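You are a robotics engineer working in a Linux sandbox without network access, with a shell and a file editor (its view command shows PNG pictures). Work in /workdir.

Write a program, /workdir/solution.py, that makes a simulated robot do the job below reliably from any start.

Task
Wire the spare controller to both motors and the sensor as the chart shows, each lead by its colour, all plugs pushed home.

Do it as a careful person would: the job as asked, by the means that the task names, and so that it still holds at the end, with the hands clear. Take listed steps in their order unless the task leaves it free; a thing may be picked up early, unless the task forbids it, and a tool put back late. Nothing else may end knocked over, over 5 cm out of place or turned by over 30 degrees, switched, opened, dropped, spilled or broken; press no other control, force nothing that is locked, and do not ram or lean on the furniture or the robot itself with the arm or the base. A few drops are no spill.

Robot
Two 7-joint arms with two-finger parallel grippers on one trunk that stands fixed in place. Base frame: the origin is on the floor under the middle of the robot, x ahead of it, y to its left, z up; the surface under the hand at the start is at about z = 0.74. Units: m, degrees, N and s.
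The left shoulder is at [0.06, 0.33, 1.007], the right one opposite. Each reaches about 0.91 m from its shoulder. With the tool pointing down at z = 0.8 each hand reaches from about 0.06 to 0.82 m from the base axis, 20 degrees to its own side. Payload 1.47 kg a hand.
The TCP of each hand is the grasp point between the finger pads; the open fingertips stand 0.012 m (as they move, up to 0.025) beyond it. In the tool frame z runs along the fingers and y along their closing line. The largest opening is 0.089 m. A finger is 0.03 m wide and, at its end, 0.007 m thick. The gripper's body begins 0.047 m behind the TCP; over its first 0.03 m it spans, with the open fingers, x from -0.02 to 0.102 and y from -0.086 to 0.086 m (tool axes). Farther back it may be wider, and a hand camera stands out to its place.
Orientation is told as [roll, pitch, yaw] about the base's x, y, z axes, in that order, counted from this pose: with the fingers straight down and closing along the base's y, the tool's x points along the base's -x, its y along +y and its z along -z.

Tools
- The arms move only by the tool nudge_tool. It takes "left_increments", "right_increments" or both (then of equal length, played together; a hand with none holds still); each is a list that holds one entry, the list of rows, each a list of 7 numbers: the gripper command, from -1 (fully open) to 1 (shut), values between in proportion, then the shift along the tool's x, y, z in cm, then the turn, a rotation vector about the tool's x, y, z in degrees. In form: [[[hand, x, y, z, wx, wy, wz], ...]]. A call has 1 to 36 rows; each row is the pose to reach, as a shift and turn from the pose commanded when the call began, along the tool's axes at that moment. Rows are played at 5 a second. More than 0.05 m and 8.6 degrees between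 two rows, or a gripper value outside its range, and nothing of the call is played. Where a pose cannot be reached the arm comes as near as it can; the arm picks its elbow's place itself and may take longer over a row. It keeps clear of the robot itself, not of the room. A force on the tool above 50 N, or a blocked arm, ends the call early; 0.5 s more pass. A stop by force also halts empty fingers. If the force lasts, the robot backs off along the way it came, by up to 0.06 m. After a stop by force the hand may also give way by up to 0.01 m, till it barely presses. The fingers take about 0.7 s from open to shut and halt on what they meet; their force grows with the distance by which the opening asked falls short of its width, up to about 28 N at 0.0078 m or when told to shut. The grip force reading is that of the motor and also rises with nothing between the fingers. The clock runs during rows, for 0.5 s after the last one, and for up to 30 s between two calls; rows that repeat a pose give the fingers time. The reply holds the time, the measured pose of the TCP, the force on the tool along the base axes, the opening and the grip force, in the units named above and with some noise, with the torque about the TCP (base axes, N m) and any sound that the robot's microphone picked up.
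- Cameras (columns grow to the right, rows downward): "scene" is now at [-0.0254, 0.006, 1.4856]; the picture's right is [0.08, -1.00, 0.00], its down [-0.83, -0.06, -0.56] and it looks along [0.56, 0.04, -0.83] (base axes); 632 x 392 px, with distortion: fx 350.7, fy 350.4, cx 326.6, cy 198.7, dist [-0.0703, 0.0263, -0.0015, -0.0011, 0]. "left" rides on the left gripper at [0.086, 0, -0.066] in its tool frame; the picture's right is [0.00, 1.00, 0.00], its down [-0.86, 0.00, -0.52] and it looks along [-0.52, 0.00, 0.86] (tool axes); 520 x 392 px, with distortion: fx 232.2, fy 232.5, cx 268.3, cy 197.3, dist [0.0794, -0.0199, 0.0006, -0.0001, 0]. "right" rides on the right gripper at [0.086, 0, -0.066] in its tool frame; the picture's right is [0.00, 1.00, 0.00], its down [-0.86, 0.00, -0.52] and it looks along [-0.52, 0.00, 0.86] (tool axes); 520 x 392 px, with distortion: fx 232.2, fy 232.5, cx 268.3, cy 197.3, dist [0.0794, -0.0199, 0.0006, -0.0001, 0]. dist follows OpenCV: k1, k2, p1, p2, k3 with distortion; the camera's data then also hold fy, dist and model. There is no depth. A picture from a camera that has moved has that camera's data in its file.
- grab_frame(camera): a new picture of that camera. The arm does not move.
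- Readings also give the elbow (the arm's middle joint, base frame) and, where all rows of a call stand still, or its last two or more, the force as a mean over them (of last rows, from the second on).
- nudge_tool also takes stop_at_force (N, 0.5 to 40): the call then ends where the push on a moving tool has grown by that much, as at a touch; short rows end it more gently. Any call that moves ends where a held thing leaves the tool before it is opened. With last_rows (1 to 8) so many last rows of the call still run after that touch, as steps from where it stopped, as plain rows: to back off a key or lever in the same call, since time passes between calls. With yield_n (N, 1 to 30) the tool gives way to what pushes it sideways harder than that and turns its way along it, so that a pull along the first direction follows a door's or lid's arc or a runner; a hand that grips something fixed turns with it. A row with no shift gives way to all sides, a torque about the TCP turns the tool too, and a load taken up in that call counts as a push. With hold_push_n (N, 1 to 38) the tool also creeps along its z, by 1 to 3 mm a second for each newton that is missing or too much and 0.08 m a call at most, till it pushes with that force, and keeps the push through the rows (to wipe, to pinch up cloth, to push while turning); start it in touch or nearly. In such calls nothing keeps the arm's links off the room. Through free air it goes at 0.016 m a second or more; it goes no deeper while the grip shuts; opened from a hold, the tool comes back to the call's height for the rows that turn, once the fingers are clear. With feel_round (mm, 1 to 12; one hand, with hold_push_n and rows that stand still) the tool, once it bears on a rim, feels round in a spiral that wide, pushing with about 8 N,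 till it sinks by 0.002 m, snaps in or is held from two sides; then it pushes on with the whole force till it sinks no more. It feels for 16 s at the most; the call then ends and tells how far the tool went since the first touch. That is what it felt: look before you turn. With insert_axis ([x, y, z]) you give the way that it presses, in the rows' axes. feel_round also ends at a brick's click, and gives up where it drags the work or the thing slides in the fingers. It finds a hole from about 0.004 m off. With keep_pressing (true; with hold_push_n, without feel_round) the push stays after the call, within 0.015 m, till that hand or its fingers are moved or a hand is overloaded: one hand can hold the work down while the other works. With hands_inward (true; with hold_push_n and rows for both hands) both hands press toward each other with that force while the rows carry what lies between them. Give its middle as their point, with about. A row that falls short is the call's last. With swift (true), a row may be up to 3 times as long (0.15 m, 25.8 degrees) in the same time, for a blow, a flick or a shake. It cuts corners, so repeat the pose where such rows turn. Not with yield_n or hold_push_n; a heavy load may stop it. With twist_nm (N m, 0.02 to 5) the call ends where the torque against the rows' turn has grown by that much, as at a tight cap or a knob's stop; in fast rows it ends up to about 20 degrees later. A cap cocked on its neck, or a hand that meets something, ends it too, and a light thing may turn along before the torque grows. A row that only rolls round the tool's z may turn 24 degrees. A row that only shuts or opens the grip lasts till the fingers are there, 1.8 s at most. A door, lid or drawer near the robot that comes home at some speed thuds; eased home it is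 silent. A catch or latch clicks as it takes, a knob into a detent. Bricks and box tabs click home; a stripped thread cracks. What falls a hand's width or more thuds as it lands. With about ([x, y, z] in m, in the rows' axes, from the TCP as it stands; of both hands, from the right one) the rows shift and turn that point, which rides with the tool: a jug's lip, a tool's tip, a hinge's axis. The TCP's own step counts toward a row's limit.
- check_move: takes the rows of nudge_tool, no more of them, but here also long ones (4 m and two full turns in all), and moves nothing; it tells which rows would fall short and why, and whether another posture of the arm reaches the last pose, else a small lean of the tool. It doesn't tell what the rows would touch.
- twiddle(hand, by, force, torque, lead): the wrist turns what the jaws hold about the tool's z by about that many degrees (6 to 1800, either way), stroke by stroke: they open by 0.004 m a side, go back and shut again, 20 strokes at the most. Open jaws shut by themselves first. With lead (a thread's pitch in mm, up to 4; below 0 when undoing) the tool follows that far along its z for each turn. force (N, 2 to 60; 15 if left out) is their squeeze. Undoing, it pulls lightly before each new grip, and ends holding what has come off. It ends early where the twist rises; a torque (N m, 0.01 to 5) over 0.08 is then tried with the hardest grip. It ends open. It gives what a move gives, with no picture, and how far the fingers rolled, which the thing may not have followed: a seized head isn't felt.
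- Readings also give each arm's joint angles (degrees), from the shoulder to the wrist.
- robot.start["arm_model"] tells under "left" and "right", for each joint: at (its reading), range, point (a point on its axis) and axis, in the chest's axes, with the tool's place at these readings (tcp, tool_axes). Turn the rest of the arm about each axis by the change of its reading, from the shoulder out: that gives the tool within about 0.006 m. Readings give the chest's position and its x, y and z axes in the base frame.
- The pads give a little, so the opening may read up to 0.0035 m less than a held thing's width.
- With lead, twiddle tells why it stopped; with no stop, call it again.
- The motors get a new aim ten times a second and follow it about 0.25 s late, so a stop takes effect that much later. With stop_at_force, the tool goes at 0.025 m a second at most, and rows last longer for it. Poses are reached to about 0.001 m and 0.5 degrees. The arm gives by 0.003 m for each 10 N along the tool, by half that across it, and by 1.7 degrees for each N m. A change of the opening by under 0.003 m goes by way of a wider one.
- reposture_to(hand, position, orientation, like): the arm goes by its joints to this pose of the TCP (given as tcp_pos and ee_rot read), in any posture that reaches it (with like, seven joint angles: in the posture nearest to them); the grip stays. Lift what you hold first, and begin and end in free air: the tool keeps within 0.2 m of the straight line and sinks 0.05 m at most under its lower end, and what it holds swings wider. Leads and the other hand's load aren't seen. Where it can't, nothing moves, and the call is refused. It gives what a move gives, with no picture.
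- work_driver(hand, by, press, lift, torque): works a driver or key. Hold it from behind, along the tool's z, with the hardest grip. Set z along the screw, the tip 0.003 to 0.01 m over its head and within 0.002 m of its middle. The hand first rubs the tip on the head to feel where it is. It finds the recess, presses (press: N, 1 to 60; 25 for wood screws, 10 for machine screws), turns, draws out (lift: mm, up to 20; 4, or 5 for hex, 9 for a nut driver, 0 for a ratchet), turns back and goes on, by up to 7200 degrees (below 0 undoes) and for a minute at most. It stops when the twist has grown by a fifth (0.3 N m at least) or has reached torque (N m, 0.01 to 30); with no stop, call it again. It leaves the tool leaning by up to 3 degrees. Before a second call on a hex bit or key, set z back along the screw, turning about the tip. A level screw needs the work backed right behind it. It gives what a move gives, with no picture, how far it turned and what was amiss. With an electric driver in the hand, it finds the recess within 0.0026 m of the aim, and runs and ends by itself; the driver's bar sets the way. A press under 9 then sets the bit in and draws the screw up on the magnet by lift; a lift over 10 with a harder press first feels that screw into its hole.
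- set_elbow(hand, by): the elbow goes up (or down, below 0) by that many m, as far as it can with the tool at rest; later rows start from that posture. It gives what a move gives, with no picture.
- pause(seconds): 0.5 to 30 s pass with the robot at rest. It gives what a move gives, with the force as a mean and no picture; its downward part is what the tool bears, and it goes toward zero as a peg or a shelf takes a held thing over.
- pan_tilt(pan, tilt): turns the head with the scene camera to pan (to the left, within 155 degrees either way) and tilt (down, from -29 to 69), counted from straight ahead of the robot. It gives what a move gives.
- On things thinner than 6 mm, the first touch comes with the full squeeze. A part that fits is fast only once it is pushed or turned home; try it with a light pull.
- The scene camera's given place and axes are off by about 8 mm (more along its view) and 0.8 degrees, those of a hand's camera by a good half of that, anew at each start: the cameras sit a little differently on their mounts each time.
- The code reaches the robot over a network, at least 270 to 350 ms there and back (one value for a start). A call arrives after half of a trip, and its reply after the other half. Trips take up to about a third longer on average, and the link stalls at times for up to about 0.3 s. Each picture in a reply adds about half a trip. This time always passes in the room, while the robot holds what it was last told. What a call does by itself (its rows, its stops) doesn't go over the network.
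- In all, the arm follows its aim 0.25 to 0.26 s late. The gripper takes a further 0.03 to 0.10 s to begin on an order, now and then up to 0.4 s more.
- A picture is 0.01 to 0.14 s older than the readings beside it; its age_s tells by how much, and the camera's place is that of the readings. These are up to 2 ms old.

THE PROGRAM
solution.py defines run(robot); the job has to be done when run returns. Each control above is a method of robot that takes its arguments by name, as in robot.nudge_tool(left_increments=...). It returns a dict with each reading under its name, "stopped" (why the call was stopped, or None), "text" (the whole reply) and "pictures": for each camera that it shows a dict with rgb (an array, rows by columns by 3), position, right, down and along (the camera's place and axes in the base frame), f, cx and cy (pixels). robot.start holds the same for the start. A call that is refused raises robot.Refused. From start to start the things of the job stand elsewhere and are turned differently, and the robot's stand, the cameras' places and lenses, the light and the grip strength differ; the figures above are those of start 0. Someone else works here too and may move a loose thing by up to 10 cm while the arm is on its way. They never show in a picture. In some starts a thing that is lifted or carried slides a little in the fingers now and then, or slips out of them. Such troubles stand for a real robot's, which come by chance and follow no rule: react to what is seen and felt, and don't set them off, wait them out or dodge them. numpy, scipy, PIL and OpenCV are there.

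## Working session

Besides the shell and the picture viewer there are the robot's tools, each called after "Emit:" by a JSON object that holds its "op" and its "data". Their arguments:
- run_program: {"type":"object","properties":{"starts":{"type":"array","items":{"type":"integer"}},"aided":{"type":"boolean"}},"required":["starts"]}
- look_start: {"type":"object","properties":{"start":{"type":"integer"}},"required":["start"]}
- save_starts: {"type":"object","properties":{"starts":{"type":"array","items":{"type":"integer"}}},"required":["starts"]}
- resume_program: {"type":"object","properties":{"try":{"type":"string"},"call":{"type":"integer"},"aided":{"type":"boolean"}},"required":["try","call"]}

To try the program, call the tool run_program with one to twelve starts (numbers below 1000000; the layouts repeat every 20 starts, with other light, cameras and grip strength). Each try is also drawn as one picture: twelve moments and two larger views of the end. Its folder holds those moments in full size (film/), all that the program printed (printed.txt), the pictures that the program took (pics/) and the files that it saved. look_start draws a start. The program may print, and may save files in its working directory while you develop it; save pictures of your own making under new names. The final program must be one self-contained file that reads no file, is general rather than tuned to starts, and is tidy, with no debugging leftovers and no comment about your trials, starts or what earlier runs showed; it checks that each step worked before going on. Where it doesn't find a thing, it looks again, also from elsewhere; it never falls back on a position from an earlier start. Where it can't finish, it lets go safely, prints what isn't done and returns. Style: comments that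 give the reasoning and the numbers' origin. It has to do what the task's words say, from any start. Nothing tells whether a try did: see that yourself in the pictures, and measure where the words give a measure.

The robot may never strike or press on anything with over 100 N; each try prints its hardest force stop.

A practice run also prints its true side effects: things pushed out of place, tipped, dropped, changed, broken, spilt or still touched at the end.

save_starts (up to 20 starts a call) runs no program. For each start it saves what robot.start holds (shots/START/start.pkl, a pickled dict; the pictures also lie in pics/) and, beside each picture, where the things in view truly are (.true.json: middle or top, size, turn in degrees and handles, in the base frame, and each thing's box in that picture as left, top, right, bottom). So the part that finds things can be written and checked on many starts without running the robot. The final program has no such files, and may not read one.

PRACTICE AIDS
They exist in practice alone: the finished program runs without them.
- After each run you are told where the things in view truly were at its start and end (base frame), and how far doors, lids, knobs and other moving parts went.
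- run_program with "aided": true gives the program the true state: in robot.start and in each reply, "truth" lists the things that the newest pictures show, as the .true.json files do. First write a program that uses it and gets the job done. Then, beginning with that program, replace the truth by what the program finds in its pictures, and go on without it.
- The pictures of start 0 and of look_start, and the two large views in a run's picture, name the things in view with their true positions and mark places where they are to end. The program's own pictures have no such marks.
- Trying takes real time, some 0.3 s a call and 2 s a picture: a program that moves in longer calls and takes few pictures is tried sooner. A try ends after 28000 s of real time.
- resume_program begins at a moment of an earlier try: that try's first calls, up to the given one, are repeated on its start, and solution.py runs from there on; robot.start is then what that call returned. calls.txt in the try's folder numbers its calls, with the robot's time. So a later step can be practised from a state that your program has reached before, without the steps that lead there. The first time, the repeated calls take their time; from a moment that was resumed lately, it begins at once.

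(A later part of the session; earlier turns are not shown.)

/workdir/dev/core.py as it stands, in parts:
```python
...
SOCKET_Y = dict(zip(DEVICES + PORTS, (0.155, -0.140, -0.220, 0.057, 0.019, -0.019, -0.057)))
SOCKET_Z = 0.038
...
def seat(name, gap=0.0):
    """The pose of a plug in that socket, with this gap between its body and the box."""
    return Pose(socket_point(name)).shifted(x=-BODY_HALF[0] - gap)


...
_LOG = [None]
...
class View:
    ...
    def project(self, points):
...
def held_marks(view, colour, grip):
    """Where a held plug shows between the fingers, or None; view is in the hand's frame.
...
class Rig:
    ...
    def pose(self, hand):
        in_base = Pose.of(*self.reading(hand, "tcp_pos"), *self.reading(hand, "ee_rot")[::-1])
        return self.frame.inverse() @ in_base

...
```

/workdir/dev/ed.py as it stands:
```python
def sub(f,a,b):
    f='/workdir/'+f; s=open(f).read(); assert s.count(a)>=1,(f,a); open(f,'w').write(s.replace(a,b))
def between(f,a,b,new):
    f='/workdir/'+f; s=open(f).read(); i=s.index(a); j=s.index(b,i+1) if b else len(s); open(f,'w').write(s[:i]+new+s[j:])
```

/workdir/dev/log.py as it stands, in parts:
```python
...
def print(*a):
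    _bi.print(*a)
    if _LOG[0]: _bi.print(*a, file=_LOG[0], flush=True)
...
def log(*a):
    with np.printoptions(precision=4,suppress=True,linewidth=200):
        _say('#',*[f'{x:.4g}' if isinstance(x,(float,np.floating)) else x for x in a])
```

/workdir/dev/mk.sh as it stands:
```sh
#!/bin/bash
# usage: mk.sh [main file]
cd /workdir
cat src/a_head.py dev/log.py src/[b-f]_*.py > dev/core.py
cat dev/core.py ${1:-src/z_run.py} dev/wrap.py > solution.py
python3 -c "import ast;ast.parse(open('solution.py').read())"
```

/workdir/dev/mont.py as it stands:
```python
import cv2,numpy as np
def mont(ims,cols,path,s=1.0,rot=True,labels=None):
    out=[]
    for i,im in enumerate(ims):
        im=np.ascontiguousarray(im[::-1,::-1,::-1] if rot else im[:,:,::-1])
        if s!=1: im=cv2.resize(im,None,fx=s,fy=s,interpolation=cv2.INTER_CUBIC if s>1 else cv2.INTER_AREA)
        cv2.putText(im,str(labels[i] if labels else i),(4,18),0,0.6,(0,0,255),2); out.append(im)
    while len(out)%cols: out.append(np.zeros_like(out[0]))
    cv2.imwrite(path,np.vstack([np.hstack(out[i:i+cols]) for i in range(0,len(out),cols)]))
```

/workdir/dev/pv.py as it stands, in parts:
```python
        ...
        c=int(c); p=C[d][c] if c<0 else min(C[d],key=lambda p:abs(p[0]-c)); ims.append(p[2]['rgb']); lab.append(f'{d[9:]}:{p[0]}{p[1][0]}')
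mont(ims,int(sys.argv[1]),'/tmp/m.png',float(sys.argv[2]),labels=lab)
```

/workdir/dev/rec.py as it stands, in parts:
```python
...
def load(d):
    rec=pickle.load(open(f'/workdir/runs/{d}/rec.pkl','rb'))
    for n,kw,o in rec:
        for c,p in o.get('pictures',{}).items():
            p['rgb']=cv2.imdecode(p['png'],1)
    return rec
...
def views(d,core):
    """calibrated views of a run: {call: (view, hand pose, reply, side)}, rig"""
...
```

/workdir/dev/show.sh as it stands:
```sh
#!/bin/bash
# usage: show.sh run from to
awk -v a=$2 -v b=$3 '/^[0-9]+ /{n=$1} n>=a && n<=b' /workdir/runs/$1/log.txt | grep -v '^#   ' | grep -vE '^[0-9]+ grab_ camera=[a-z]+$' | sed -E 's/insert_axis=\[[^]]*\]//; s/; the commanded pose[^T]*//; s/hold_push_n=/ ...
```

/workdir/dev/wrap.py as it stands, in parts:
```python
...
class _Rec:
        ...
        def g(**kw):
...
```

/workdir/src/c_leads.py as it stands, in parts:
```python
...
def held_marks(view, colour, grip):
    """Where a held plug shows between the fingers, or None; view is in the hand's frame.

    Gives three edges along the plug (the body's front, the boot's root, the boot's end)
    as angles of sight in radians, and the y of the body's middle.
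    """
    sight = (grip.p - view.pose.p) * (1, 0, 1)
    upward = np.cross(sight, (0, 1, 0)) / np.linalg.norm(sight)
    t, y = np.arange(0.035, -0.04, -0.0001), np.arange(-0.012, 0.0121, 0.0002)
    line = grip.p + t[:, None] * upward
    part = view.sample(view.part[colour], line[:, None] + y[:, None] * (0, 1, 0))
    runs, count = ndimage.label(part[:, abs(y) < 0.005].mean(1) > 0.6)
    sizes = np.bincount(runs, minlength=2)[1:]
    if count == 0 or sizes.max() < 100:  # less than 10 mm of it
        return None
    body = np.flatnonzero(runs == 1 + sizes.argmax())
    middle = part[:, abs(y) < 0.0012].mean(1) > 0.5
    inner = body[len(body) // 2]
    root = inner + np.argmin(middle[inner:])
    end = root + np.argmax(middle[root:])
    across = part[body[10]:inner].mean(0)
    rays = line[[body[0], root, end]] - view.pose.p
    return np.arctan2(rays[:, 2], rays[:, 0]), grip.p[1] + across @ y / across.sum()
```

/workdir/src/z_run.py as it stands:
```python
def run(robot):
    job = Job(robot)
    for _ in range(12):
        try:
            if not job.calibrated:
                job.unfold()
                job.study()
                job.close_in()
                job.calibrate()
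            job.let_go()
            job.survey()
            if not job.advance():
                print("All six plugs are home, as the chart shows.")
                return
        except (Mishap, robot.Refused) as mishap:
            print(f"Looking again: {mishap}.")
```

```bash
cd /workdir; cat > dev/jt.py <<'E'
import sys,pickle,numpy as np
np.set_printoptions(precision=2,suppress=True,linewidth=220)
for d in sys.argv[2:]:
    rec=pickle.load(open(f'/workdir/runs/{d}/rec.pkl','rb'))
    R=[(i,o) for i,(n,kw,o) in enumerate(rec) if 'left_joint angles' in o]
    st=int(sys.argv[1])
    if st:
        for i,o in R[::st]:
            print(i,*[f"{np.array(o[h+'_tcp_pos'])} {o[h+'_ee_rot'][2]:.0f} {np.round(o[h+'_joint angles']).astype(int)} {o[h+'_elbow'][2]:.2f} |" for h in('left','right')])
    else:
        for h in('left','right'):
            J=np.array([o[h+'_joint angles'] for i,o in R[6:]]); e=np.array([o[h+'_elbow'] for i,o in R[6:]])
            print(d,h[0],J.min(0).round().astype(int),J.max(0).round().astype(int),'elbow z',e[:,2].min().round(2))
E
python3 dev/jt.py 6 010_start29; python3 dev/jt.py 0 $(ls runs | grep ^010)
```

```text
0 [ 0.39 -0.02  1.11] 0 [  39    2    8   92    0   86 -133] 1.30 | [ 0.42 -0.49  1.03] 0 [-80 -27  46 124  20  76 138] 1.29 |
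13 [0.42 0.02 0.82] 0 [ 60   8 -18 140 -61  20 -80] 1.29 | [ 0.42 -0.21  0.83] 0 [ -44  -15   56  162  -63   -6 -102] 1.30 |
27 [0.28 0.   0.84] 30 [  53   -1   -3  141   22   45 -116] 1.30 | [ 0.36 -0.27  0.94] -0 [  24  -32  -11  149   -7   62 -162] 1.28 |
36 [ 0.26 -0.01  0.8 ] 29 [ 58   4   2 145   0  31 -91] 1.30 | [ 0.36 -0.27  0.94] -0 [  24  -32  -11  149   -7   62 -162] 1.28 |
44 [0.25 0.03 0.8 ] 29 [ 56  -2   1 152   0  30 -93] 1.30 | [ 0.32 -0.11  0.77] 17 [  41    1    0  156    1   23 -157] 1.30 |
51 [ 0.42 -0.01  0.96] -0 [  57   19  -23   94   18   86 -150] 1.27 | [ 0.41 -0.21  0.96] -0 [  28   -2  -13  119    5   83 -166] 1.30 |
61 [ 0.4  -0.03  0.77] 1 [  69   25  -23  123   16   35 -144] 1.25 | [ 0.36 -0.29  0.94] 0 [  22  -32  -14  150   -9   62 -165] 1.28 |
70 [0.4  0.02 0.8 ] 1 [  68   16  -25  130   11   36 -144] 1.27 | [ 0.4  -0.14  0.77] -10 [  36    9   -7  146    2   26 -143] 1.29 |
77 [ 0.28 -0.08  0.85] 0 [  79    8  -18  128    3   44 -121] 1.29 | [ 0.28 -0.24  0.85] 0 [  31  -41  -11  172  -10   49 -152] 1.26 |
87 [0.36 0.24 0.94] 0 [  50  -35  -30  148  -19   64 -147] 1.27 | [ 0.25 -0.02  0.77] -14 [  53    5    5  151   -1   24 -107] 1.30 |
96 [0.25 0.14 0.77] 15 [  59  -11  -17  170   -8   21 -116] 1.30 | [ 0.26 -0.02  0.8 ] -14 [  53    0    5  150    0   30 -108] 1.30 |
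104 [ 0.44 -0.01  0.8 ] 0 [  57   25  -16  114    9   47 -144] 1.25 | [ 0.42 -0.21  0.8 ] 0 [  38    1  -19  148    0   31 -162] 1.30 |
112 [ 0.43 -0.01  0.85] 0 [  57   19  -16  113    7   54 -142] 1.27 | [ 0.44 -0.21  0.8 ] 0 [  36    6  -18  141    4   36 -166] 1.29 |
119 [ 0.42 -0.01  0.96] -0 [  49   18  -13   94   16   84 -148] 1.27 | [ 0.42 -0.21  0.96] 0 [  34   -2  -19  118    5   83 -166] 1.30 |
130 [ 0.28 -0.08  0.8 ] 16 [  72   15  -10  130    4   36 -106] 1.28 | [ 0.36 -0.34  0.94] 0 [  23  -35  -23  151  -15   63 -170] 1.28 |
139 [ 0.28 -0.08  0.8 ] 16 [  72   15  -10  130    4   36 -106] 1.28 | [ 0.28 -0.24  0.8 ] -10 [  29  -28  -11  175   -9   33 -143] 1.29 |
147 [ 0.42 -0.01  0.96] -0 [  58   19  -24   94   19   86 -150] 1.27 | [ 0.37 -0.49  0.94] 0 [  38  -44  -57  141  -37   71 -175] 1.24 |
156 [ 0.36 -0.21  0.8 ] -30 [  75   41  -17   90   14   52 -157] 1.20 | [ 0.37 -0.49  0.94] 0 [  38  -44  -57  141  -37   71 -175] 1.24 |
165 [ 0.36 -0.17  0.8 ] -30 [  75   35  -19   99   14   48 -160] 1.22 | [ 0.3  -0.31  0.8 ] -41 [  36  -32  -41  173  -36   37 -110] 1.27 |
172 [0.44 0.08 0.8 ] -0 [  66   17  -33  130   15   39 -158] 1.28 | [ 0.42 -0.09  0.8 ] 0 [  74   13  -39  137   15   34 -157] 1.29 |
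180 [0.44 0.09 0.85] -0 [  67    8  -35  129    7   46 -152] 1.29 | [ 0.44 -0.09  0.8 ] 0 [  69   16  -37  131   18   38 -161] 1.28 |
187 [ 0.42 -0.01  0.96] 0 [  62   19  -29   95   20   86 -151] 1.27 | [ 0.42 -0.21  0.96] 0 [  61   -2  -45  118    4   82 -165] 1.30 |
197 [0.27 0.03 0.77] 11 [  73    5  -18  151    4   24 -118] 1.29 | [ 0.36 -0.24  0.94] -0 [  55  -36  -34  148  -21   64 -144] 1.27 |
206 [0.27 0.03 0.8 ] 11 [  72   -1  -18  150    0   30 -115] 1.30 | [ 0.27 -0.13  0.77] -13 [  66   -8  -25  166  -10   21 -117] 1.30 |
214 [ 0.44 -0.13  0.8 ] -0 [  64   39  -17   92   12   55 -137] 1.20 | [ 0.42 -0.29  0.8 ] 0 [  64   -3  -58  152   -5   29 -170] 1.30 |
222 [ 0.44 -0.13  0.85] -0 [  64   34  -17   90   10   61 -136] 1.22 | [ 0.44 -0.29  0.8 ] 0 [  32    3  -26  145    2   34 -176] 1.30 |
010_start22 l [ -16  -18  -54   70  -27   22 -176] [ 61  53  42 150  24  94 -46] elbow z 1.14
010_start22 r [  94  -81 -122   73  -85   25 -135] [176 -21 -65 142 -25 112 -73] elbow z 1.05
010_start23 l [  34  -41  -39  105  -38   22 -167] [ 79  29  -4 168  24  83 -39] elbow z 1.24
010_start23 r [  55  -77 -122   92  -61   16 -164] [176  12 -47 173  18 106 -90] elbow z 1.08
010_start26 l [  32  -25  -32   52  -30   25 -170] [  73   56   -6  148   17   88 -123] elbow z 1.13
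010_start26 r [  52  -76 -128   79  -65   13 -165] [ 176   -5  -54  164   -8  110 -106] elbow z 1.08
010_start27 l [-105  -32  -52   82  -73   18 -175] [  66   64  109  164   20   99 -110] elbow z 1.12
010_start27 r [  36  -13  -39   59   -9   16 -172] [  73   54   -5  149   28   93 -108] elbow z 1.14
010_start28 l [  35  -61 -118  115  -68   21 -172] [175   2 -17 168  11  92 -61] elbow z 1.17
010_start28 r [  27  -80 -116   68  -82   19 -166] [176  47   8 150  13 105 -59] elbow z 1.05
010_start29 l [  45  -35  -35   56  -61   20 -160] [ 79  54   2 170  22  86 -80] elbow z 1.14
010_start29 r [ -44  -44  -58  118  -63   -6 -176] [  74   17   56  175   18   83 -102] elbow z 1.24
010_start30 l [  33  -55 -114   97  -59   25 -174] [175  38  -9 154  37  92 -59] elbow z 1.16
010_start30 r [  58  -86 -114  107  -86   15 -172] [175  23 -46 172  34 106 -52] elbow z 1.04
010_start31 l [  37  -29  -45   76  -32   22 -175] [  72   43  -12  165   20   88 -108] elbow z 1.19
010_start31 r [  49  -45  -69   75  -44   12 -175] [ 121   48  -32  170   43   91 -103] elbow z 1.17
010_start32 l [  50  -48  -68  102  -36   24 -175] [  93   39  -30  153   34   86 -114] elbow z 1.21
010_start32 r [  63  -58 -124   98  -62   18 -152] [176 -11 -49 162 -11  92 -84] elbow z 1.16
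010_start33 l [  44  -15  -48   76  -16   25 -173] [  79   50  -17  150   31   96 -117] elbow z 1.16
010_start33 r [  61  -53 -126   89  -56   20 -158] [166 -10 -59 162 -19  96 -84] elbow z 1.17
010_start34 l [  30  -39  -36  100  -39   22 -169] [ 74  30  -4 172  22  83 -52] elbow z 1.23
010_start34 r [  57  -74 -120   93  -60   17 -152] [176  -8 -47 173  -7 102 -84] elbow z 1.1
010_start35 l [  23  -30  -42   68  -27   25 -175] [ 73  50  14 149  26  90 -51] elbow z 1.15
010_start35 r [  70  -90 -126   78  -86   15 -156] [176  -8 -56 159 -16 112 -54] elbow z 1.03
```

```bash
cd /workdir; cat > dev/t7.py <<'E'
import sys; sys.path.insert(0,'/workdir/dev')
import core; from rec import *
from core import *
core._LOG[0]=open('/dev/null','w')
import builtins; P=builtins.print
np.set_printoptions(precision=1,suppress=True,linewidth=200)
rows=[]
for d in sys.argv[1:]:
    V,rig,t=views(d,core)
    L=t.split('\n'); 
    for k,l in enumerate(L):
        if l.startswith('# gap'):
            name=re.match(r'# gap (port \d|\w+) (\S+)',l); sock,gap=name[1],float(name[2])
            nxt=[x for x in L[k+1:k+6] if 'grab_' in x]
            if not nxt or gap>0.003: continue
            c=int(nxt[0].split()[0]); v=V[c]
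            col={'WINCH':'yellow','port 3':'yellow','CATCH':'red','port 1':'red','SENSOR':'blue','port 4':'blue'}[sock]
            m,y=held_marks(v,col,seat(sock))
            z=SOCKET_Z+np.array([0.0065,0.004,0.002])
            x=v.pose.p[0]+(z-v.pose.p[2])/np.tan(m)
            rows.append((sock,d,gap*1000,*(x*1000),(y-SOCKET_Y[sock])*1000))
for s in SOCKET_Y:
    a=np.array([r[2:] for r in rows if r[0]==s and not (r[1]=='010_start35' and s in('port 3','CATCH'))])
    if len(a): P(s,len(a),'mean',a.mean(0),'min',a.min(0),'max',a.max(0))
for r in rows:
    if r[1]=='010_start35': P(r[0],np.array(r[2:]))
E
python3 dev/t7.py $(ls runs | grep ^010)
cat > dev/kin.py <<'E'
import pickle,numpy as np
from scipy.spatial.transform import Rotation as R
from scipy.optimize import least_squares
M=pickle.load(open('/workdir/shots/0/start.pkl','rb'))['arm_model']['left']
def fk(q):
    rot=np.eye(3); t=np.zeros(3); pts=[]
    for a,p,ax,qq in zip(M['at'],M['point'],M['axis'],q):
        pts.append(rot@p+t)
        r=R.from_rotvec(np.radians(qq-a)*np.array(ax)).as_matrix(); t=rot@(p-r@np.array(p))+t; rot=rot@r
    return rot@M['tcp']+t+(0,0,1.007),rot,np.array(pts)+(0,0,1.007)
def swivel(q):
    p=fk(q)[2]; u=p[4]-p[0]; u/=np.linalg.norm(u); e=p[3]-p[0]; up=np.array([0,0,1.])-u[2]*u; up/=np.linalg.norm(up)
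    return np.degrees(np.arctan2(e@np.cross(up,u),e@up))
def ik(p,yaw,sw,q0,pitch=0):
    G=R.from_euler('ZY',[yaw,pitch],degrees=True)
    f=lambda q:np.r_[(fk(q)[0]-p)*100,(G.inv()*R.from_matrix(fk(q)[1])).as_rotvec()*30,(swivel(q)-sw)*0.3]
    r=least_squares(f,q0); return r.x,r.cost
if __name__=='__main__':
    np.set_printoptions(precision=2,suppress=True,linewidth=200)
    q0=[-75,20,90,115,-20,80,-145]
    for sw in (25,40):
        for p,yaw in (((0.45,0.45,1.08),0),((0.45,0.45,1.08),30),((0.42,0.2,0.96),0),((0.26,0.3,0.77),0),((0.26,0.0,0.77),0),((0.54,0.29,0.8),0),((0.54,-0.19,0.8),0),((0.36,0.5,0.94),0),((0.3,0.35,0.77),-30)):
            q,c=ik(np.array(p),yaw,sw,q0); print(sw,p,yaw,q.round(),round(c,3),fk(q)[2][3])
E
python3 dev/kin.py
```

```text
WINCH 9 mean [ -0.2 -18.2 -36.9 -40.7  -0.2] min [ -1.2 -42.8 -50.6 -49.3  -0.8] max [  0.5   0.2 -25.8 -34.2   0.1]
CATCH 8 mean [ -0.1   0.4 -27.4 -34.8  -0.1] min [ -0.4   0.  -28.9 -36.5  -1.1] max [  0.3   0.9 -26.4 -33.4   0.4]
SENSOR 12 mean [ -0.4   9.7 -27.7 -34.8   0.1] min [ -1.    0.4 -28.4 -35.5  -0.7] max [  0.7  11.9 -26.9 -34.4   0.5]
port 1 12 mean [ -0.3  -1.  -27.3 -34.6   0.1] min [ -0.8  -1.8 -28.6 -36.   -0.3] max [  1.   -0.5 -26.2 -33.8   0.4]
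port 3 8 mean [  0.  -25.5 -41.1 -43.1   0.3] min [ -0.6 -44.1 -51.8 -50.5  -0.1] max [  1.3  -0.6 -27.  -34.4   0.7]
port 4 12 mean [ -0.5  -0.5 -27.2 -34.5   0.1] min [ -2.1  -1.1 -28.2 -35.   -0.4] max [  0.3   0.3 -26.5 -33.5   0.5]
port 4 [ -0.2  -0.7 -27.8 -35.    0.3]
SENSOR [  0.7  11.3 -27.6 -34.8   0.1]
port 1 [ -0.8  -1.  -27.5 -34.8   0.4]
CATCH [  0.3   0.9 -27.6 -34.2   0.3]
WINCH [  0.2   0.2 -27.3 -34.9   0.1]
port 3 [  2.1  -6.1 -34.2 -41.7   0.3]
25 (0.45, 0.45, 1.08) 0 [-136.   24.  130.  112.  -18.   84. -181.] 0.0 [0.03 0.42 1.29]
25 (0.45, 0.45, 1.08) 30 [-136.   24.  130.  112.  -18.   84. -151.] 0.0 [0.03 0.42 1.29]
25 (0.42, 0.2, 0.96) 0 [-103.   27.  129.  134.  -23.   66. -141.] 0.0 [0.08 0.44 1.28]
25 (0.26, 0.3, 0.77) 0 [-142.   35.  132.  180.  -48.   35. -143.] 0.0 [-0.03  0.44  1.27]
25 (0.26, 0.0, 0.77) 0 [-16.  27.  71. 143. -46.  36. -88.] 0.0 [0.21 0.32 1.26]
25 (0.54, 0.29, 0.8) 0 [ -50.   30.   57.  124.  -37.   45. -149.] 0.0 [0.2  0.43 1.25]
25 (0.54, -0.19, 0.8) 0 [  36.   65.   28.   48.  -26.   72. -123.] 0.0 [0.28 0.14 1.09]
25 (0.36, 0.5, 0.94) 0 [-162.   31.  137.  143.  -23.   63. -190.] 0.0 [-0.04  0.4   1.28]
25 (0.3, 0.35, 0.77) -30 [-138.   29.  118.  172.  -50.   33. -181.] 0.0 [0.   0.44 1.28]
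40 (0.45, 0.45, 1.08) 0 [-120.   34.  122.  111.  -28.   89. -172.] 0.0 [0.03 0.47 1.27]
40 (0.45, 0.45, 1.08) 30 [-120.   34.  122.  111.  -28.   89. -142.] 0.0 [0.03 0.47 1.27]
40 (0.42, 0.2, 0.96) 0 [ -88.   38.  119.  133.  -35.   72. -131.] 0.0 [0.11 0.49 1.25]
40 (0.26, 0.3, 0.77) 0 [-130.   45.  115.  178.  -63.   46. -133.] 0.0 [-0.03  0.51  1.23]
40 (0.26, 0.0, 0.77) 0 [-23.  41.  78. 142. -61.  47. -78.] 0.0 [0.27 0.36 1.22]
40 (0.54, 0.29, 0.8) 0 [ -60.   43.   70.  122.  -52.   54. -140.] 0.0 [0.21 0.49 1.21]
40 (0.54, -0.19, 0.8) 0 [  30.   69.   43.   46.  -41.   76. -119.] 0.0 [0.29 0.15 1.08]
40 (0.36, 0.5, 0.94) 0 [-147.   42.  125.  142.  -35.   70. -179.] 0.0 [-0.06  0.46  1.25]
40 (0.3, 0.35, 0.77) -30 [-127.   42.  105.  170.  -65.   45. -172.] 0.0 [-0.01  0.51  1.23]
```

```bash
cd /workdir; cat > dev/t8.py <<'E'
import sys; sys.path.insert(0,'/workdir/dev')
import core; from rec import *
from core import *
from mont import mont
core._LOG[0]=open('/dev/null','w')
ims=[];lab=[]
for d in sys.argv[2:]:
    V,rig,t=views(d,core)
    L=t.split('\n'); 
    for k,l in enumerate(L):
        if l.startswith('# gap '+sys.argv[1]):
            sock=sys.argv[1]
            nxt=[x for x in L[k+1:k+6] if 'grab_' in x]
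            if not nxt: continue
            c=int(nxt[0].split()[0]); v=V[c]
            col={'WINCH':'yellow','port 3':'yellow','CATCH':'red','port 1':'red','SENSOR':'blue','port 4':'blue'}[sock]
            u,w=v.project(seat(sock).p).astype(int)
            s=np.s_[w-70:w+70,u-40:u+40]
            ims.append(np.hstack([v.rgb[s].astype(np.uint8),np.repeat((v.part[col][s]*255).astype(np.uint8)[...,None],3,2)])); lab.append(f'{d[9:]}:{c}')
mont(ims,3,'/tmp/m.png',2.4,labels=lab)
E
python3 dev/t8.py "port 3" $(ls runs | grep ^010)
```

```text
(no output)
```

View /tmp/m.png

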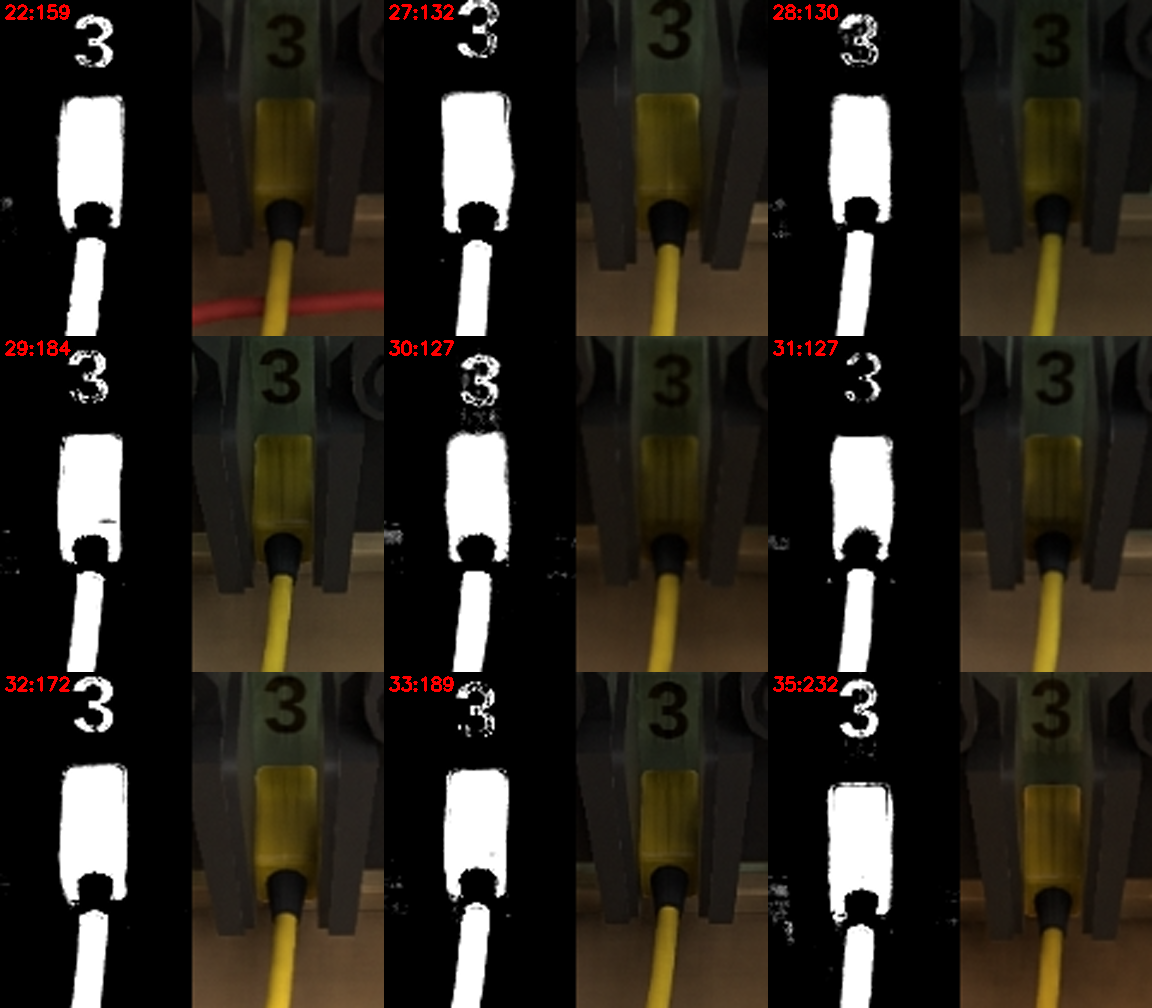

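```bash
cd /workdir; python3 - <<'E'
import sys; sys.path.insert(0,'dev')
from ed import *
sub('src/c_leads.py','''    runs, count = ndimage.label(part[:, abs(y) < 0.005].mean(1) > 0.6)
    sizes = np.bincount(runs, minlength=2)[1:]
    if count == 0 or sizes.max() < 100:  # less than 10 mm of it
''','''    runs, _ = ndimage.label(part[:, abs(y) < 0.005].mean(1) > 0.75)  # wider than a cable
    sizes = np.bincount(runs[abs(t) < 0.018], minlength=2)[1:]
    if sizes.max() < 100:  # less than 10 mm of it
''')
E
bash dev/mk.sh; python3 dev/t7.py $(ls runs | grep -E '^0(09|10)')
```

```text
WINCH 13 mean [ -0.2  -0.6 -26.9 -34.6   0. ] min [ -1.2  -1.7 -28.1 -35.5  -0.8] max [  0.5   0.3 -25.6 -33.5   0.5]
CATCH 12 mean [  0.   -0.  -27.4 -34.9  -0.1] min [ -0.4  -1.2 -28.9 -36.5  -1.1] max [  0.4   0.8 -26.4 -33.4   0.4]
SENSOR 16 mean [ -0.3   8.  -27.7 -34.8   0.1] min [ -1.   -0.  -28.4 -35.6  -0.8] max [  0.7  11.6 -26.9 -34.4   0.5]
port 1 16 mean [ -0.3  -1.2 -27.2 -34.6   0.2] min [ -1.7  -1.9 -28.6 -36.   -0.3] max [  1.   -0.6 -25.7 -33.8   0.6]
port 3 12 mean [  0.   -0.9 -27.1 -34.9   0.2] min [ -0.6  -1.4 -27.6 -35.9  -0.4] max [  1.3  -0.2 -25.9 -34.4   0.6]
port 4 16 mean [ -0.5  -0.8 -27.1 -34.5   0.1] min [ -2.1  -1.3 -28.2 -35.   -0.4] max [  0.3   0.1 -25.8 -33.5   0.7]
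port 4 [ -0.2  -1.  -27.8 -35.    0.3]
SENSOR [  0.7  10.9 -27.6 -34.8   0.1]
port 1 [ -0.8  -1.2 -27.5 -34.8   0.4]
CATCH [  0.3   0.8 -27.6 -34.2   0.3]
WINCH [  0.2   0.  -27.3 -34.9   0.1]
port 3 [  2.1  -6.5 -34.2 -41.7   0.3]
```

```bash
cd /workdir; bash dev/show.sh 010_start35 222 234 330; bash dev/show.sh 010_start27 76 92 330; python3 - <<'E'
import pickle
rec=pickle.load(open('/workdir/runs/010_start27/rec.pkl','rb'))
for n,kw,o in rec:
    if kw.get('feel_round'):
        print({k:v for k,v in o.items() if k not in('truth','pictures','text')}); print(o['text'][-500:]); break
E
```

```text
222 t=415.8 L[0.4898 0.1339 0.799][1.8 2.1 0.1]F[0.03 -0.19 -0.04]w0.024 
223 t=417.5 L[0.4832 0.135 0.8488][1.6 2.4 0.2]F[0.9 0.0 -0.1]w0.024 
# marks right (([-0.6154, -0.7595, -0.8197]), (0.0007)) [ 0.0084 0. -0.0206 0. 0.0003 0. ]
225 t=419.3 R[0.4738 -0.0396 0.7973][0.2 -0.2 -0.1]F[-1.2 1.0 0.1]w0.0127 T:y[0.482 -0.039 0.777]/0/90 r[0.498 -0.16 0.779]/-62/88
226 t=420.6 R[0.476 -0.0376 0.799][-0.3 0.2 0.4]F[-0.9 0.5 0.2]w0.0127 T:y[0.484 -0.038 0.779]/0/90 r[0.498 -0.16 0.779]/-60/88
227 t=421.9 R[0.4757 -0.0388 0.7981][0.3 -0.2 -0.1]F[-1.3 0.3 -0.4]w0.0127 T:y[0.484 -0.039 0.778]/0/90
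228 hp15 fr4 t=439.9 R[0.4876 -0.0384 0.7961][0.0 0.8 -0.3]F[-7.25 0.34 0.74]w0.0132 the right : [0.0047, 0.0003, -0.0018] T:y[0.498 0.135 0.778]/0/89 y[0.495 -0.039 0.777]/-1/93 r[0.498 0.035 0.778]/6/90 r[0.498 -0.159 0.778]/-47/89 b[0.498 -0.077 0.778]/0/91
# gap port 3 0.0020 [-0.0021 0.0003 -0.0022]
229 yield_n=1 t=441.9 R[0.4876 -0.0384 0.7961][0.0 0.8 -0.3]F[-4.83 0.81 1.71]w0.0132 
230 sf3 t=444.0 R[0.4876 -0.0385 0.7961][0.1 0.7 -0.3]F[-1.5 2.8 -0.8]w0.0132 stopped in row 6 (right hand): FORCE
231 sf12 t=446.5 R[0.4876 -0.0386 0.796][0.0 0.6 -0.1]F[-0.5 2.5 0.3]w0.0132 stopped in row 8 (right hand): FORCET:y[0.495 -0.039 0.777]/0/93 r[0.498 -0.159 0.778]/-46/89
# marks right (([-0.608 , -0.767 , -0.8263]), (0.0008)) [ 0.0084 0. -0.0206 0. 0.0003 0. ]
233 t=448.8 R[0.4877 -0.0393 0.795][0.1 0.6 -0.6]F[-0.46 2.21 0.59]w0.0235 T:y[0.495 -0.039 0.778]/0/90 b[0.498 -0.077 0.778]/1/91
234 t=450.4 R[0.4828 -0.0385 0.8502][0.0 0.6 -0.7]F[-0.2 -0.2 0.4]w0.0241 T:y[0.495 -0.039 0.778]/0/89 r[0.498 -0.159 0.778]/-45/89 b[0.498 -0.077 0.778]/1/90
76 hp15 fr4 t=129.4 L[0.541 0.1369 0.7986][0.5 2.3 0.2]F[-6.58 0.46 1.24]w0.0126 the left : [0.0071, -0.0001, 0.0009]|heard: snap|stopped in row 10 (left hand): SANKT:r[0.548 0.137 0.779]/0/87
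# gap port 1 -0.0004 [0.0005 0.0003 0.0005]
77 yield_n=1 t=131.2 L[0.541 0.1369 0.7986][0.5 2.3 0.2]F[-0.85 0.14 -0.18]w0.0126 
78 sf3 t=133.7 L[0.541 0.1369 0.7986][0.5 2.3 0.1]F[0.6 0.4 0.2]w0.0126 stopped in row 9 (left hand): FORCE
79 sf12 t=136.0 L[0.5411 0.1368 0.7988][0.8 2.7 0.1]F[-0.6 -0.3 0.4]w0.0126 stopped in row 7 (left hand): FORCE
# marks left (([-0.5892, -0.7554, -0.8214]), (0.0007)) [ 0.0084 0. -0.0196 0. -0.1012 0. ]
81 t=138.0 L[0.5413 0.1366 0.799][0.5 2.5 0.1]F[0.05 -0.08 -0.1]w0.0242 
82 t=139.6 L[0.535 0.1369 0.8501][0.5 2.5 0.1]F[-0.7 -1.0 -0.7]w0.0242 
# marks right (([-0.6401, -0.8105, -0.877 ]), (-3.8408e-05)) [ 0.0089 0. -0.0216 0. 0.0987 0. ]
84 t=141.3 R[0.525 -0.0598 0.7993][-0.2 -0.2 0.1]F[0.6 0.4 -0.2]w0.0129 T:r[0.534 -0.06 0.778]/0/90
85 hp15 fr4 t=145.3 R[0.5407 -0.0593 0.8011][-1.3 2.9 -0.1]F[-6.89 -1.01 1.69]w0.0129 the right : [0.0077, 0.0003, 0.0013]|heard: snap|stopped in row 10 (right hand): SANKT:r[0.548 0.137 0.779]/0/88 r[0.548 -0.06 0.779]/0/87
# gap CATCH -0.0003 [ 0.0004 -0.0002 0.0009]
86 yield_n=1 t=147.1 R[0.5407 -0.0593 0.8011][-1.3 2.9 -0.1]F[-0.78 0.03 0.35]w0.0129 
87 sf3 t=148.8 R[0.5407 -0.0593 0.801][-1.3 2.9 -0.1]F[0.9 0.1 -0.4]w0.0129 stopped in row 5 (right hand): FORCE
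88 sf12 t=150.8 R[0.5408 -0.0592 0.801][-1.4 3.1 -0.1]F[-0.3 -0.1 -0.8]w0.0129 stopped in row 6 (right hand): FORCE
# marks right (([-0.6319, -0.8138, -0.8794]), (0.0001)) [ 0.0089 0. -0.0216 0. 0.0987 0. ]
90 t=152.9 R[0.5408 -0.0592 0.801][-1.4 3.1 -0.1]F[-0.22 0.13 0.03]w0.0241 
91 t=154.5 R[0.5355 -0.0602 0.8483][-1.4 3.0 -0.1]F[0.1 -1.3 0.5]w0.0241 
92 t=156.3 L[0.5175 0.1387 0.9604][-0.1 19.7 0.0]F[0.6 -0.4 0.5]w0.0242 R[0.5138 -0.0587 0.9617][0.1 20.0 0.1]F[-0.6 -0.1 -1.0]w0.0241 
{'stopped': 'stopped in row 10 (left hand): it sank and bears again, or is held from two sides; the commanded pose is now the measured one', 'time_s': 129.4, 'left_tcp_pos': [0.541, 0.1369, 0.7986], 'left_ee_rot': [0.5, 2.3, 0.2], 'left_force': [-1.1, 0.8, 0.5], 'left_mean force': [-6.58, 0.46, 1.24], 'left_torque': [-0.02, -0.03, 0.02], 'left_grip_width': 0.0126, 'left_gripper_force': 25.4, 'left_joint angles': [-39.1, 58.2, 74.4, 109.8, -61.0, 68.5, -120.0], 'left_elbow': [0.2918, 0.4553, 1.1453], 'right_tcp_pos': [0.5172, -0.0603, 0.7995], 'right_ee_rot': [-0.2, -0.2, 0.0], 'right_force': [0.2, 0.1, -0.1], 'right_mean force': [-0.1, 0.01, -0.11], 'right_torque': [-0.03, 0.0, -0.04], 'right_grip_width': 0.0129, 'right_gripper_force': 25.5, 'right_joint angles': [56.9, 27.6, -28.0, 113.4, 18.2, 43.2, -161.9], 'right_elbow': [0.1784, -0.195, 1.2444], "left joints allow a turn about the tool's z of": [60.0, -330.0], 'the left tool went since the first touch': [0.0071, -0.0001, 0.0009], 'chest position': [-0.0, -0.0001, 1.007], 'chest axes': [[1.0, 0.0, 0.0], [0.0, 1.0, 0.0], [0.0, 0.0, 1.0]], 'head pan, tilt': [8.7, 55.7], 'heard': 'snap', 'stopped in row 10 (left hand)': 'it sank and bears again, or is held from two sides; the commanded pose is now the measured one'}
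t_joint angles: [56.9, 27.6, -28.0, 113.4, 18.2, 43.2, -161.9]
right_elbow: [0.1784, -0.195, 1.2444]
left joints allow a turn about the tool's z of: [60.0, -330.0]
the left tool went since the first touch: [0.0071, -0.0001, 0.0009]
chest position: [-0.0, -0.0001, 1.007]
chest axes: [[1.0, 0.0, 0.0], [0.0, 1.0, 0.0], [0.0, 0.0, 1.0]]
head pan, tilt: [8.7, 55.7]
heard: snap
stopped in row 10 (left hand): it sank and bears again, or is held from two sides; the commanded pose is now the measured one
```

```bash
cd /workdir; grep -h 'feel_round' runs/0{08,09,10}_*/log.txt | grep -c snap; grep -h 'feel_round' runs/0{08,09,10}_*/log.txt | wc -l; grep -hoE 'heard: [a-z, ]+' runs/*/log.txt | sort | uniq -c; python3 - <<'E'
import glob,re,numpy as np,collections
np.set_printoptions(precision=2,suppress=True,linewidth=200)
S=collections.defaultdict(list)
for f in glob.glob('/workdir/runs/0[01][90]_*/log.txt'):
    for l in open(f):
        m=re.match(r'#   seat (port \d|\w+) \[(.*)\] (\S+)',l)
        if m: S[m[1]].append([*map(float,m[2].split()),float(m[3])])
for k,a in S.items():
    a=np.array(a); g=a[a[:,-1]>0.65]; b=a[a[:,-1]<=0.65]
    print(k,len(g),'x',np.sort(g[:,0]*1000)[[0,1,2,len(g)//2,-1]],'ov',np.sort(g[:,-1])[:3],'bad ov',np.sort(b[:,-1])[-3:])
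E
python3 -c "
import json;d=json.load(open('/workdir/shots/0/pics/000_scene.true.json'))
for t in d: print(t)" | cut -c1-260
```

```text
92
94
     92 heard: snap
port 1 60 x [-16.6 -16.4 -16.4 -14.4 -13.8] ov [0.9  0.91 0.91] bad ov [0. 0. 0.]
CATCH 39 x [-13.6 -13.5 -13.4 -13.  -12. ] ov [0.9  0.91 0.91] bad ov [0. 0. 0.]
WINCH 24 x [-13.4 -13.3 -13.2 -12.8 -11.9] ov [0.91 0.91 0.91] bad ov [0.01 0.01 0.02]
port 3 24 x [-17.5 -14.4 -14.4 -14.1 -13.6] ov [0.91 0.91 0.91] bad ov [0. 0. 0.]
port 4 54 x [-14.6 -14.6 -14.6 -14.  -13.4] ov [0.84 0.89 0.89] bad ov [0. 0. 0.]
SENSOR 54 x [-12.9 -12.8 -12.8 -12.4 -11.6] ov [0.86 0.86 0.86] bad ov [0. 0. 0.]
time_s
things
```

```bash
cd /workdir; grep -E 'seat port 1 \[ ?-0.01[56]' runs/0*/log.txt | cut -c1-120 | awk '!s[$1]++'; python3 -c "
import json;d=json.load(open('/workdir/shots/0/pics/000_scene.true.json'))
for t in d['things']: print(t)" | cut -c1-200 | grep -v -E 'plug|lead' | head -20; tail -5 runs/010_start26/printed.txt | cut -c1-1500
```

```text
runs/008_start20/log.txt:#   seat port 1 [-0.0157  0.057   0.0368 -0.2772 -0.2488 -0.0275] 0
runs/009_start21/log.txt:#   seat port 1 [-0.0159  0.057   0.0379  0.2107  0.2096  1.0795] 0
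runs/009_start24/log.txt:#   seat port 1 [-0.0162  0.057   0.0379  0.1005  0.2193 -0.5473] 0
runs/009_start25/log.txt:#   seat port 1 [-0.0161  0.057   0.0379  0.2195  0.265   0.7665] 0
runs/009_start29/log.txt:#   seat port 1 [-0.0161  0.0571  0.0379  0.1249  0.2935 -0.0057] 0
runs/009_start36/log.txt:#   seat port 1 [-0.0157  0.057   0.0379  0.2222  0.2682  0.9428] 0
runs/010_start22/log.txt:#   seat port 1 [-0.0159  0.0571  0.0379  0.0905  0.2477 -0.3553] 0
runs/010_start23/log.txt:#   seat port 1 [-0.0161  0.057   0.0379  0.1397  0.2394 -0.0236] 0
runs/010_start26/log.txt:#   seat port 1 [-0.0162  0.057   0.0379  0.1788  0.2969 -0.6509] 0
runs/010_start27/log.txt:#   seat port 1 [-0.0158  0.0571  0.0379  0.1818  0.2719  0.4975] 0
runs/010_start28/log.txt:#   seat port 1 [-0.016   0.0571  0.0379  0.2276  0.2771  0.8593] 0
runs/010_start29/log.txt:#   seat port 1 [-0.0159  0.0569  0.0379  0.1633  0.2838  0.5351] 0
runs/010_start30/log.txt:#   seat port 1 [-0.0161  0.057   0.0379  0.1063  0.2664 -0.3169] 0
runs/010_start31/log.txt:#   seat port 1 [-0.0159  0.0571  0.0379  0.0807  0.262  -0.0866] -0.03224
runs/010_start32/log.txt:#   seat port 1 [-0.0158  0.057   0.0379  0.186   0.2678  0.3728] 0
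runs/010_start33/log.txt:#   seat port 1 [-0.016   0.0569  0.0379  0.2015  0.3069  0.6877] 0
runs/010_start34/log.txt:#   seat port 1 [-0.0161  0.057   0.0379  0.2338  0.2784  1.0031] 0
runs/010_start35/log.txt:#   seat port 1 [-0.0163  0.057   0.0379  0.2652  0.2563  0.7116] 0
{'name': 'wiring chart', 'centre': [0.81, -0.021, 0.873], 'size': [0.42, 0.193, 0.265], 'yaw': -88.0, 'tilt': 0, 'foot_top_z': [0.74, 1.005], 'box': [282, 17, 444, 136]}
{'name': 'blue thumb nut', 'centre': [0.567, 0.435, 0.747], 'size': [0.03, 0.03, 0.014], 'yaw': -90.0, 'tilt': 0, 'foot_top_z': [0.74, 0.754], 'box': [178, 158, 190, 168]}
Looking again: no hand gets at a red plug.
Looking again: no hand gets at a red plug.
Looking again: no hand gets at a red plug.
Looking again: no hand gets at a red plug.
real time 339
```

```bash
cd /workdir; grep -E 'seat port 1 \[ ?-0.01[56].* 0\.[6-9][0-9]*$' runs/0*/log.txt | cut -c1-120 | awk '!s[$1]++'; python3 - <<'E'
import json
for i in range(20):
    d=json.load(open(f'/workdir/shots/{i}/pics/000_scene.true.json'))
    print(i,[(t['name'][:14],t['centre'][:2]) for t in d['things'] if 'plug' not in t['name'] and 'lead' not in t['name']], 'plug y', min(t['centre'][1] for t in d['things'] if 'plug' in t['name']), max(t['centre'][1] for t in d['things'] if 'plug' in t['name']))
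E
```

```text
runs/010_start23/log.txt:#   seat port 1 [-0.0156  0.0569  0.0376  0.9392 -1.1204  0.9432] 0.916
runs/010_start34/log.txt:#   seat port 1 [-0.0159  0.0568  0.0376  0.8452 -1.4115 -0.7366] 0.9207
0 [('wiring chart', [0.81, -0.021]), ('blue thumb nut', [0.567, 0.435])] plug y -0.237 0.217
1 [] plug y -0.106 0.214
2 [('blue thumb nut', [0.567, 0.435]), ('counterweight ', [0.652, 0.431]), ('ballast block', [0.562, 0.5])] plug y -0.22 0.232
3 [] plug y -0.21 0.22
4 [('blue thumb nut', [0.517, 0.485])] plug y -0.199 0.179
5 [] plug y -0.229 0.2
6 [('wiring chart', [0.751, -0.157]), ('blue thumb nut', [0.517, 0.385]), ('counterweight ', [0.602, 0.381])] plug y -0.279 0.174
7 [('blue thumb nut', [0.567, 0.485])] plug y -0.151 0.29
8 [('wiring chart', [0.742, 0.087]), ('blue thumb nut', [0.467, 0.535]), ('counterweight ', [0.552, 0.531])] plug y -0.163 0.336
9 [('wiring chart', [0.691, -0.2])] plug y -0.318 -0.005
10 [('wiring chart', [0.727, -0.047]), ('blue thumb nut', [0.467, 0.435])] plug y -0.23 0.204
11 [] plug y -0.214 0.224
12 [('wiring chart', [0.713, -0.101]), ('counterweight ', [0.552, 0.381]), ('blue thumb nut', [0.467, 0.385]), ('contest ball', [0.647, 0.425]), ('ball ring', [0.647, 0.425])] plug y -0.164 0.205
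13 [('blue thumb nut', [0.567, 0.385]), ('counterweight ', [0.652, 0.381]), ('ballast block', [0.562, 0.45])] plug y -0.19 0.107
14 [('wiring chart', [0.709, -0.01]), ('blue thumb nut', [0.467, 0.435]), ('counterweight ', [0.552, 0.431]), ('ballast block', [0.462, 0.5])] plug y -0.221 0.208
15 [('wiring chart', [0.778, 0.008]), ('blue thumb nut', [0.517, 0.385]), ('counterweight ', [0.602, 0.381])] plug y -0.171 0.215
16 [('blue thumb nut', [0.517, 0.485]), ('wiring chart', [0.768, 0.073]), ('counterweight ', [0.602, 0.481])] plug y -0.172 0.175
17 [('blue thumb nut', [0.467, 0.435]), ('wiring chart', [0.74, 0.021]), ('counterweight ', [0.552, 0.431]), ('ballast block', [0.462, 0.5])] plug y -0.259 0.242
18 [('wiring chart', [0.76, -0.073])] plug y -0.261 0.204
19 [('blue thumb nut', [0.567, 0.435])] plug y -0.245 0.197
```

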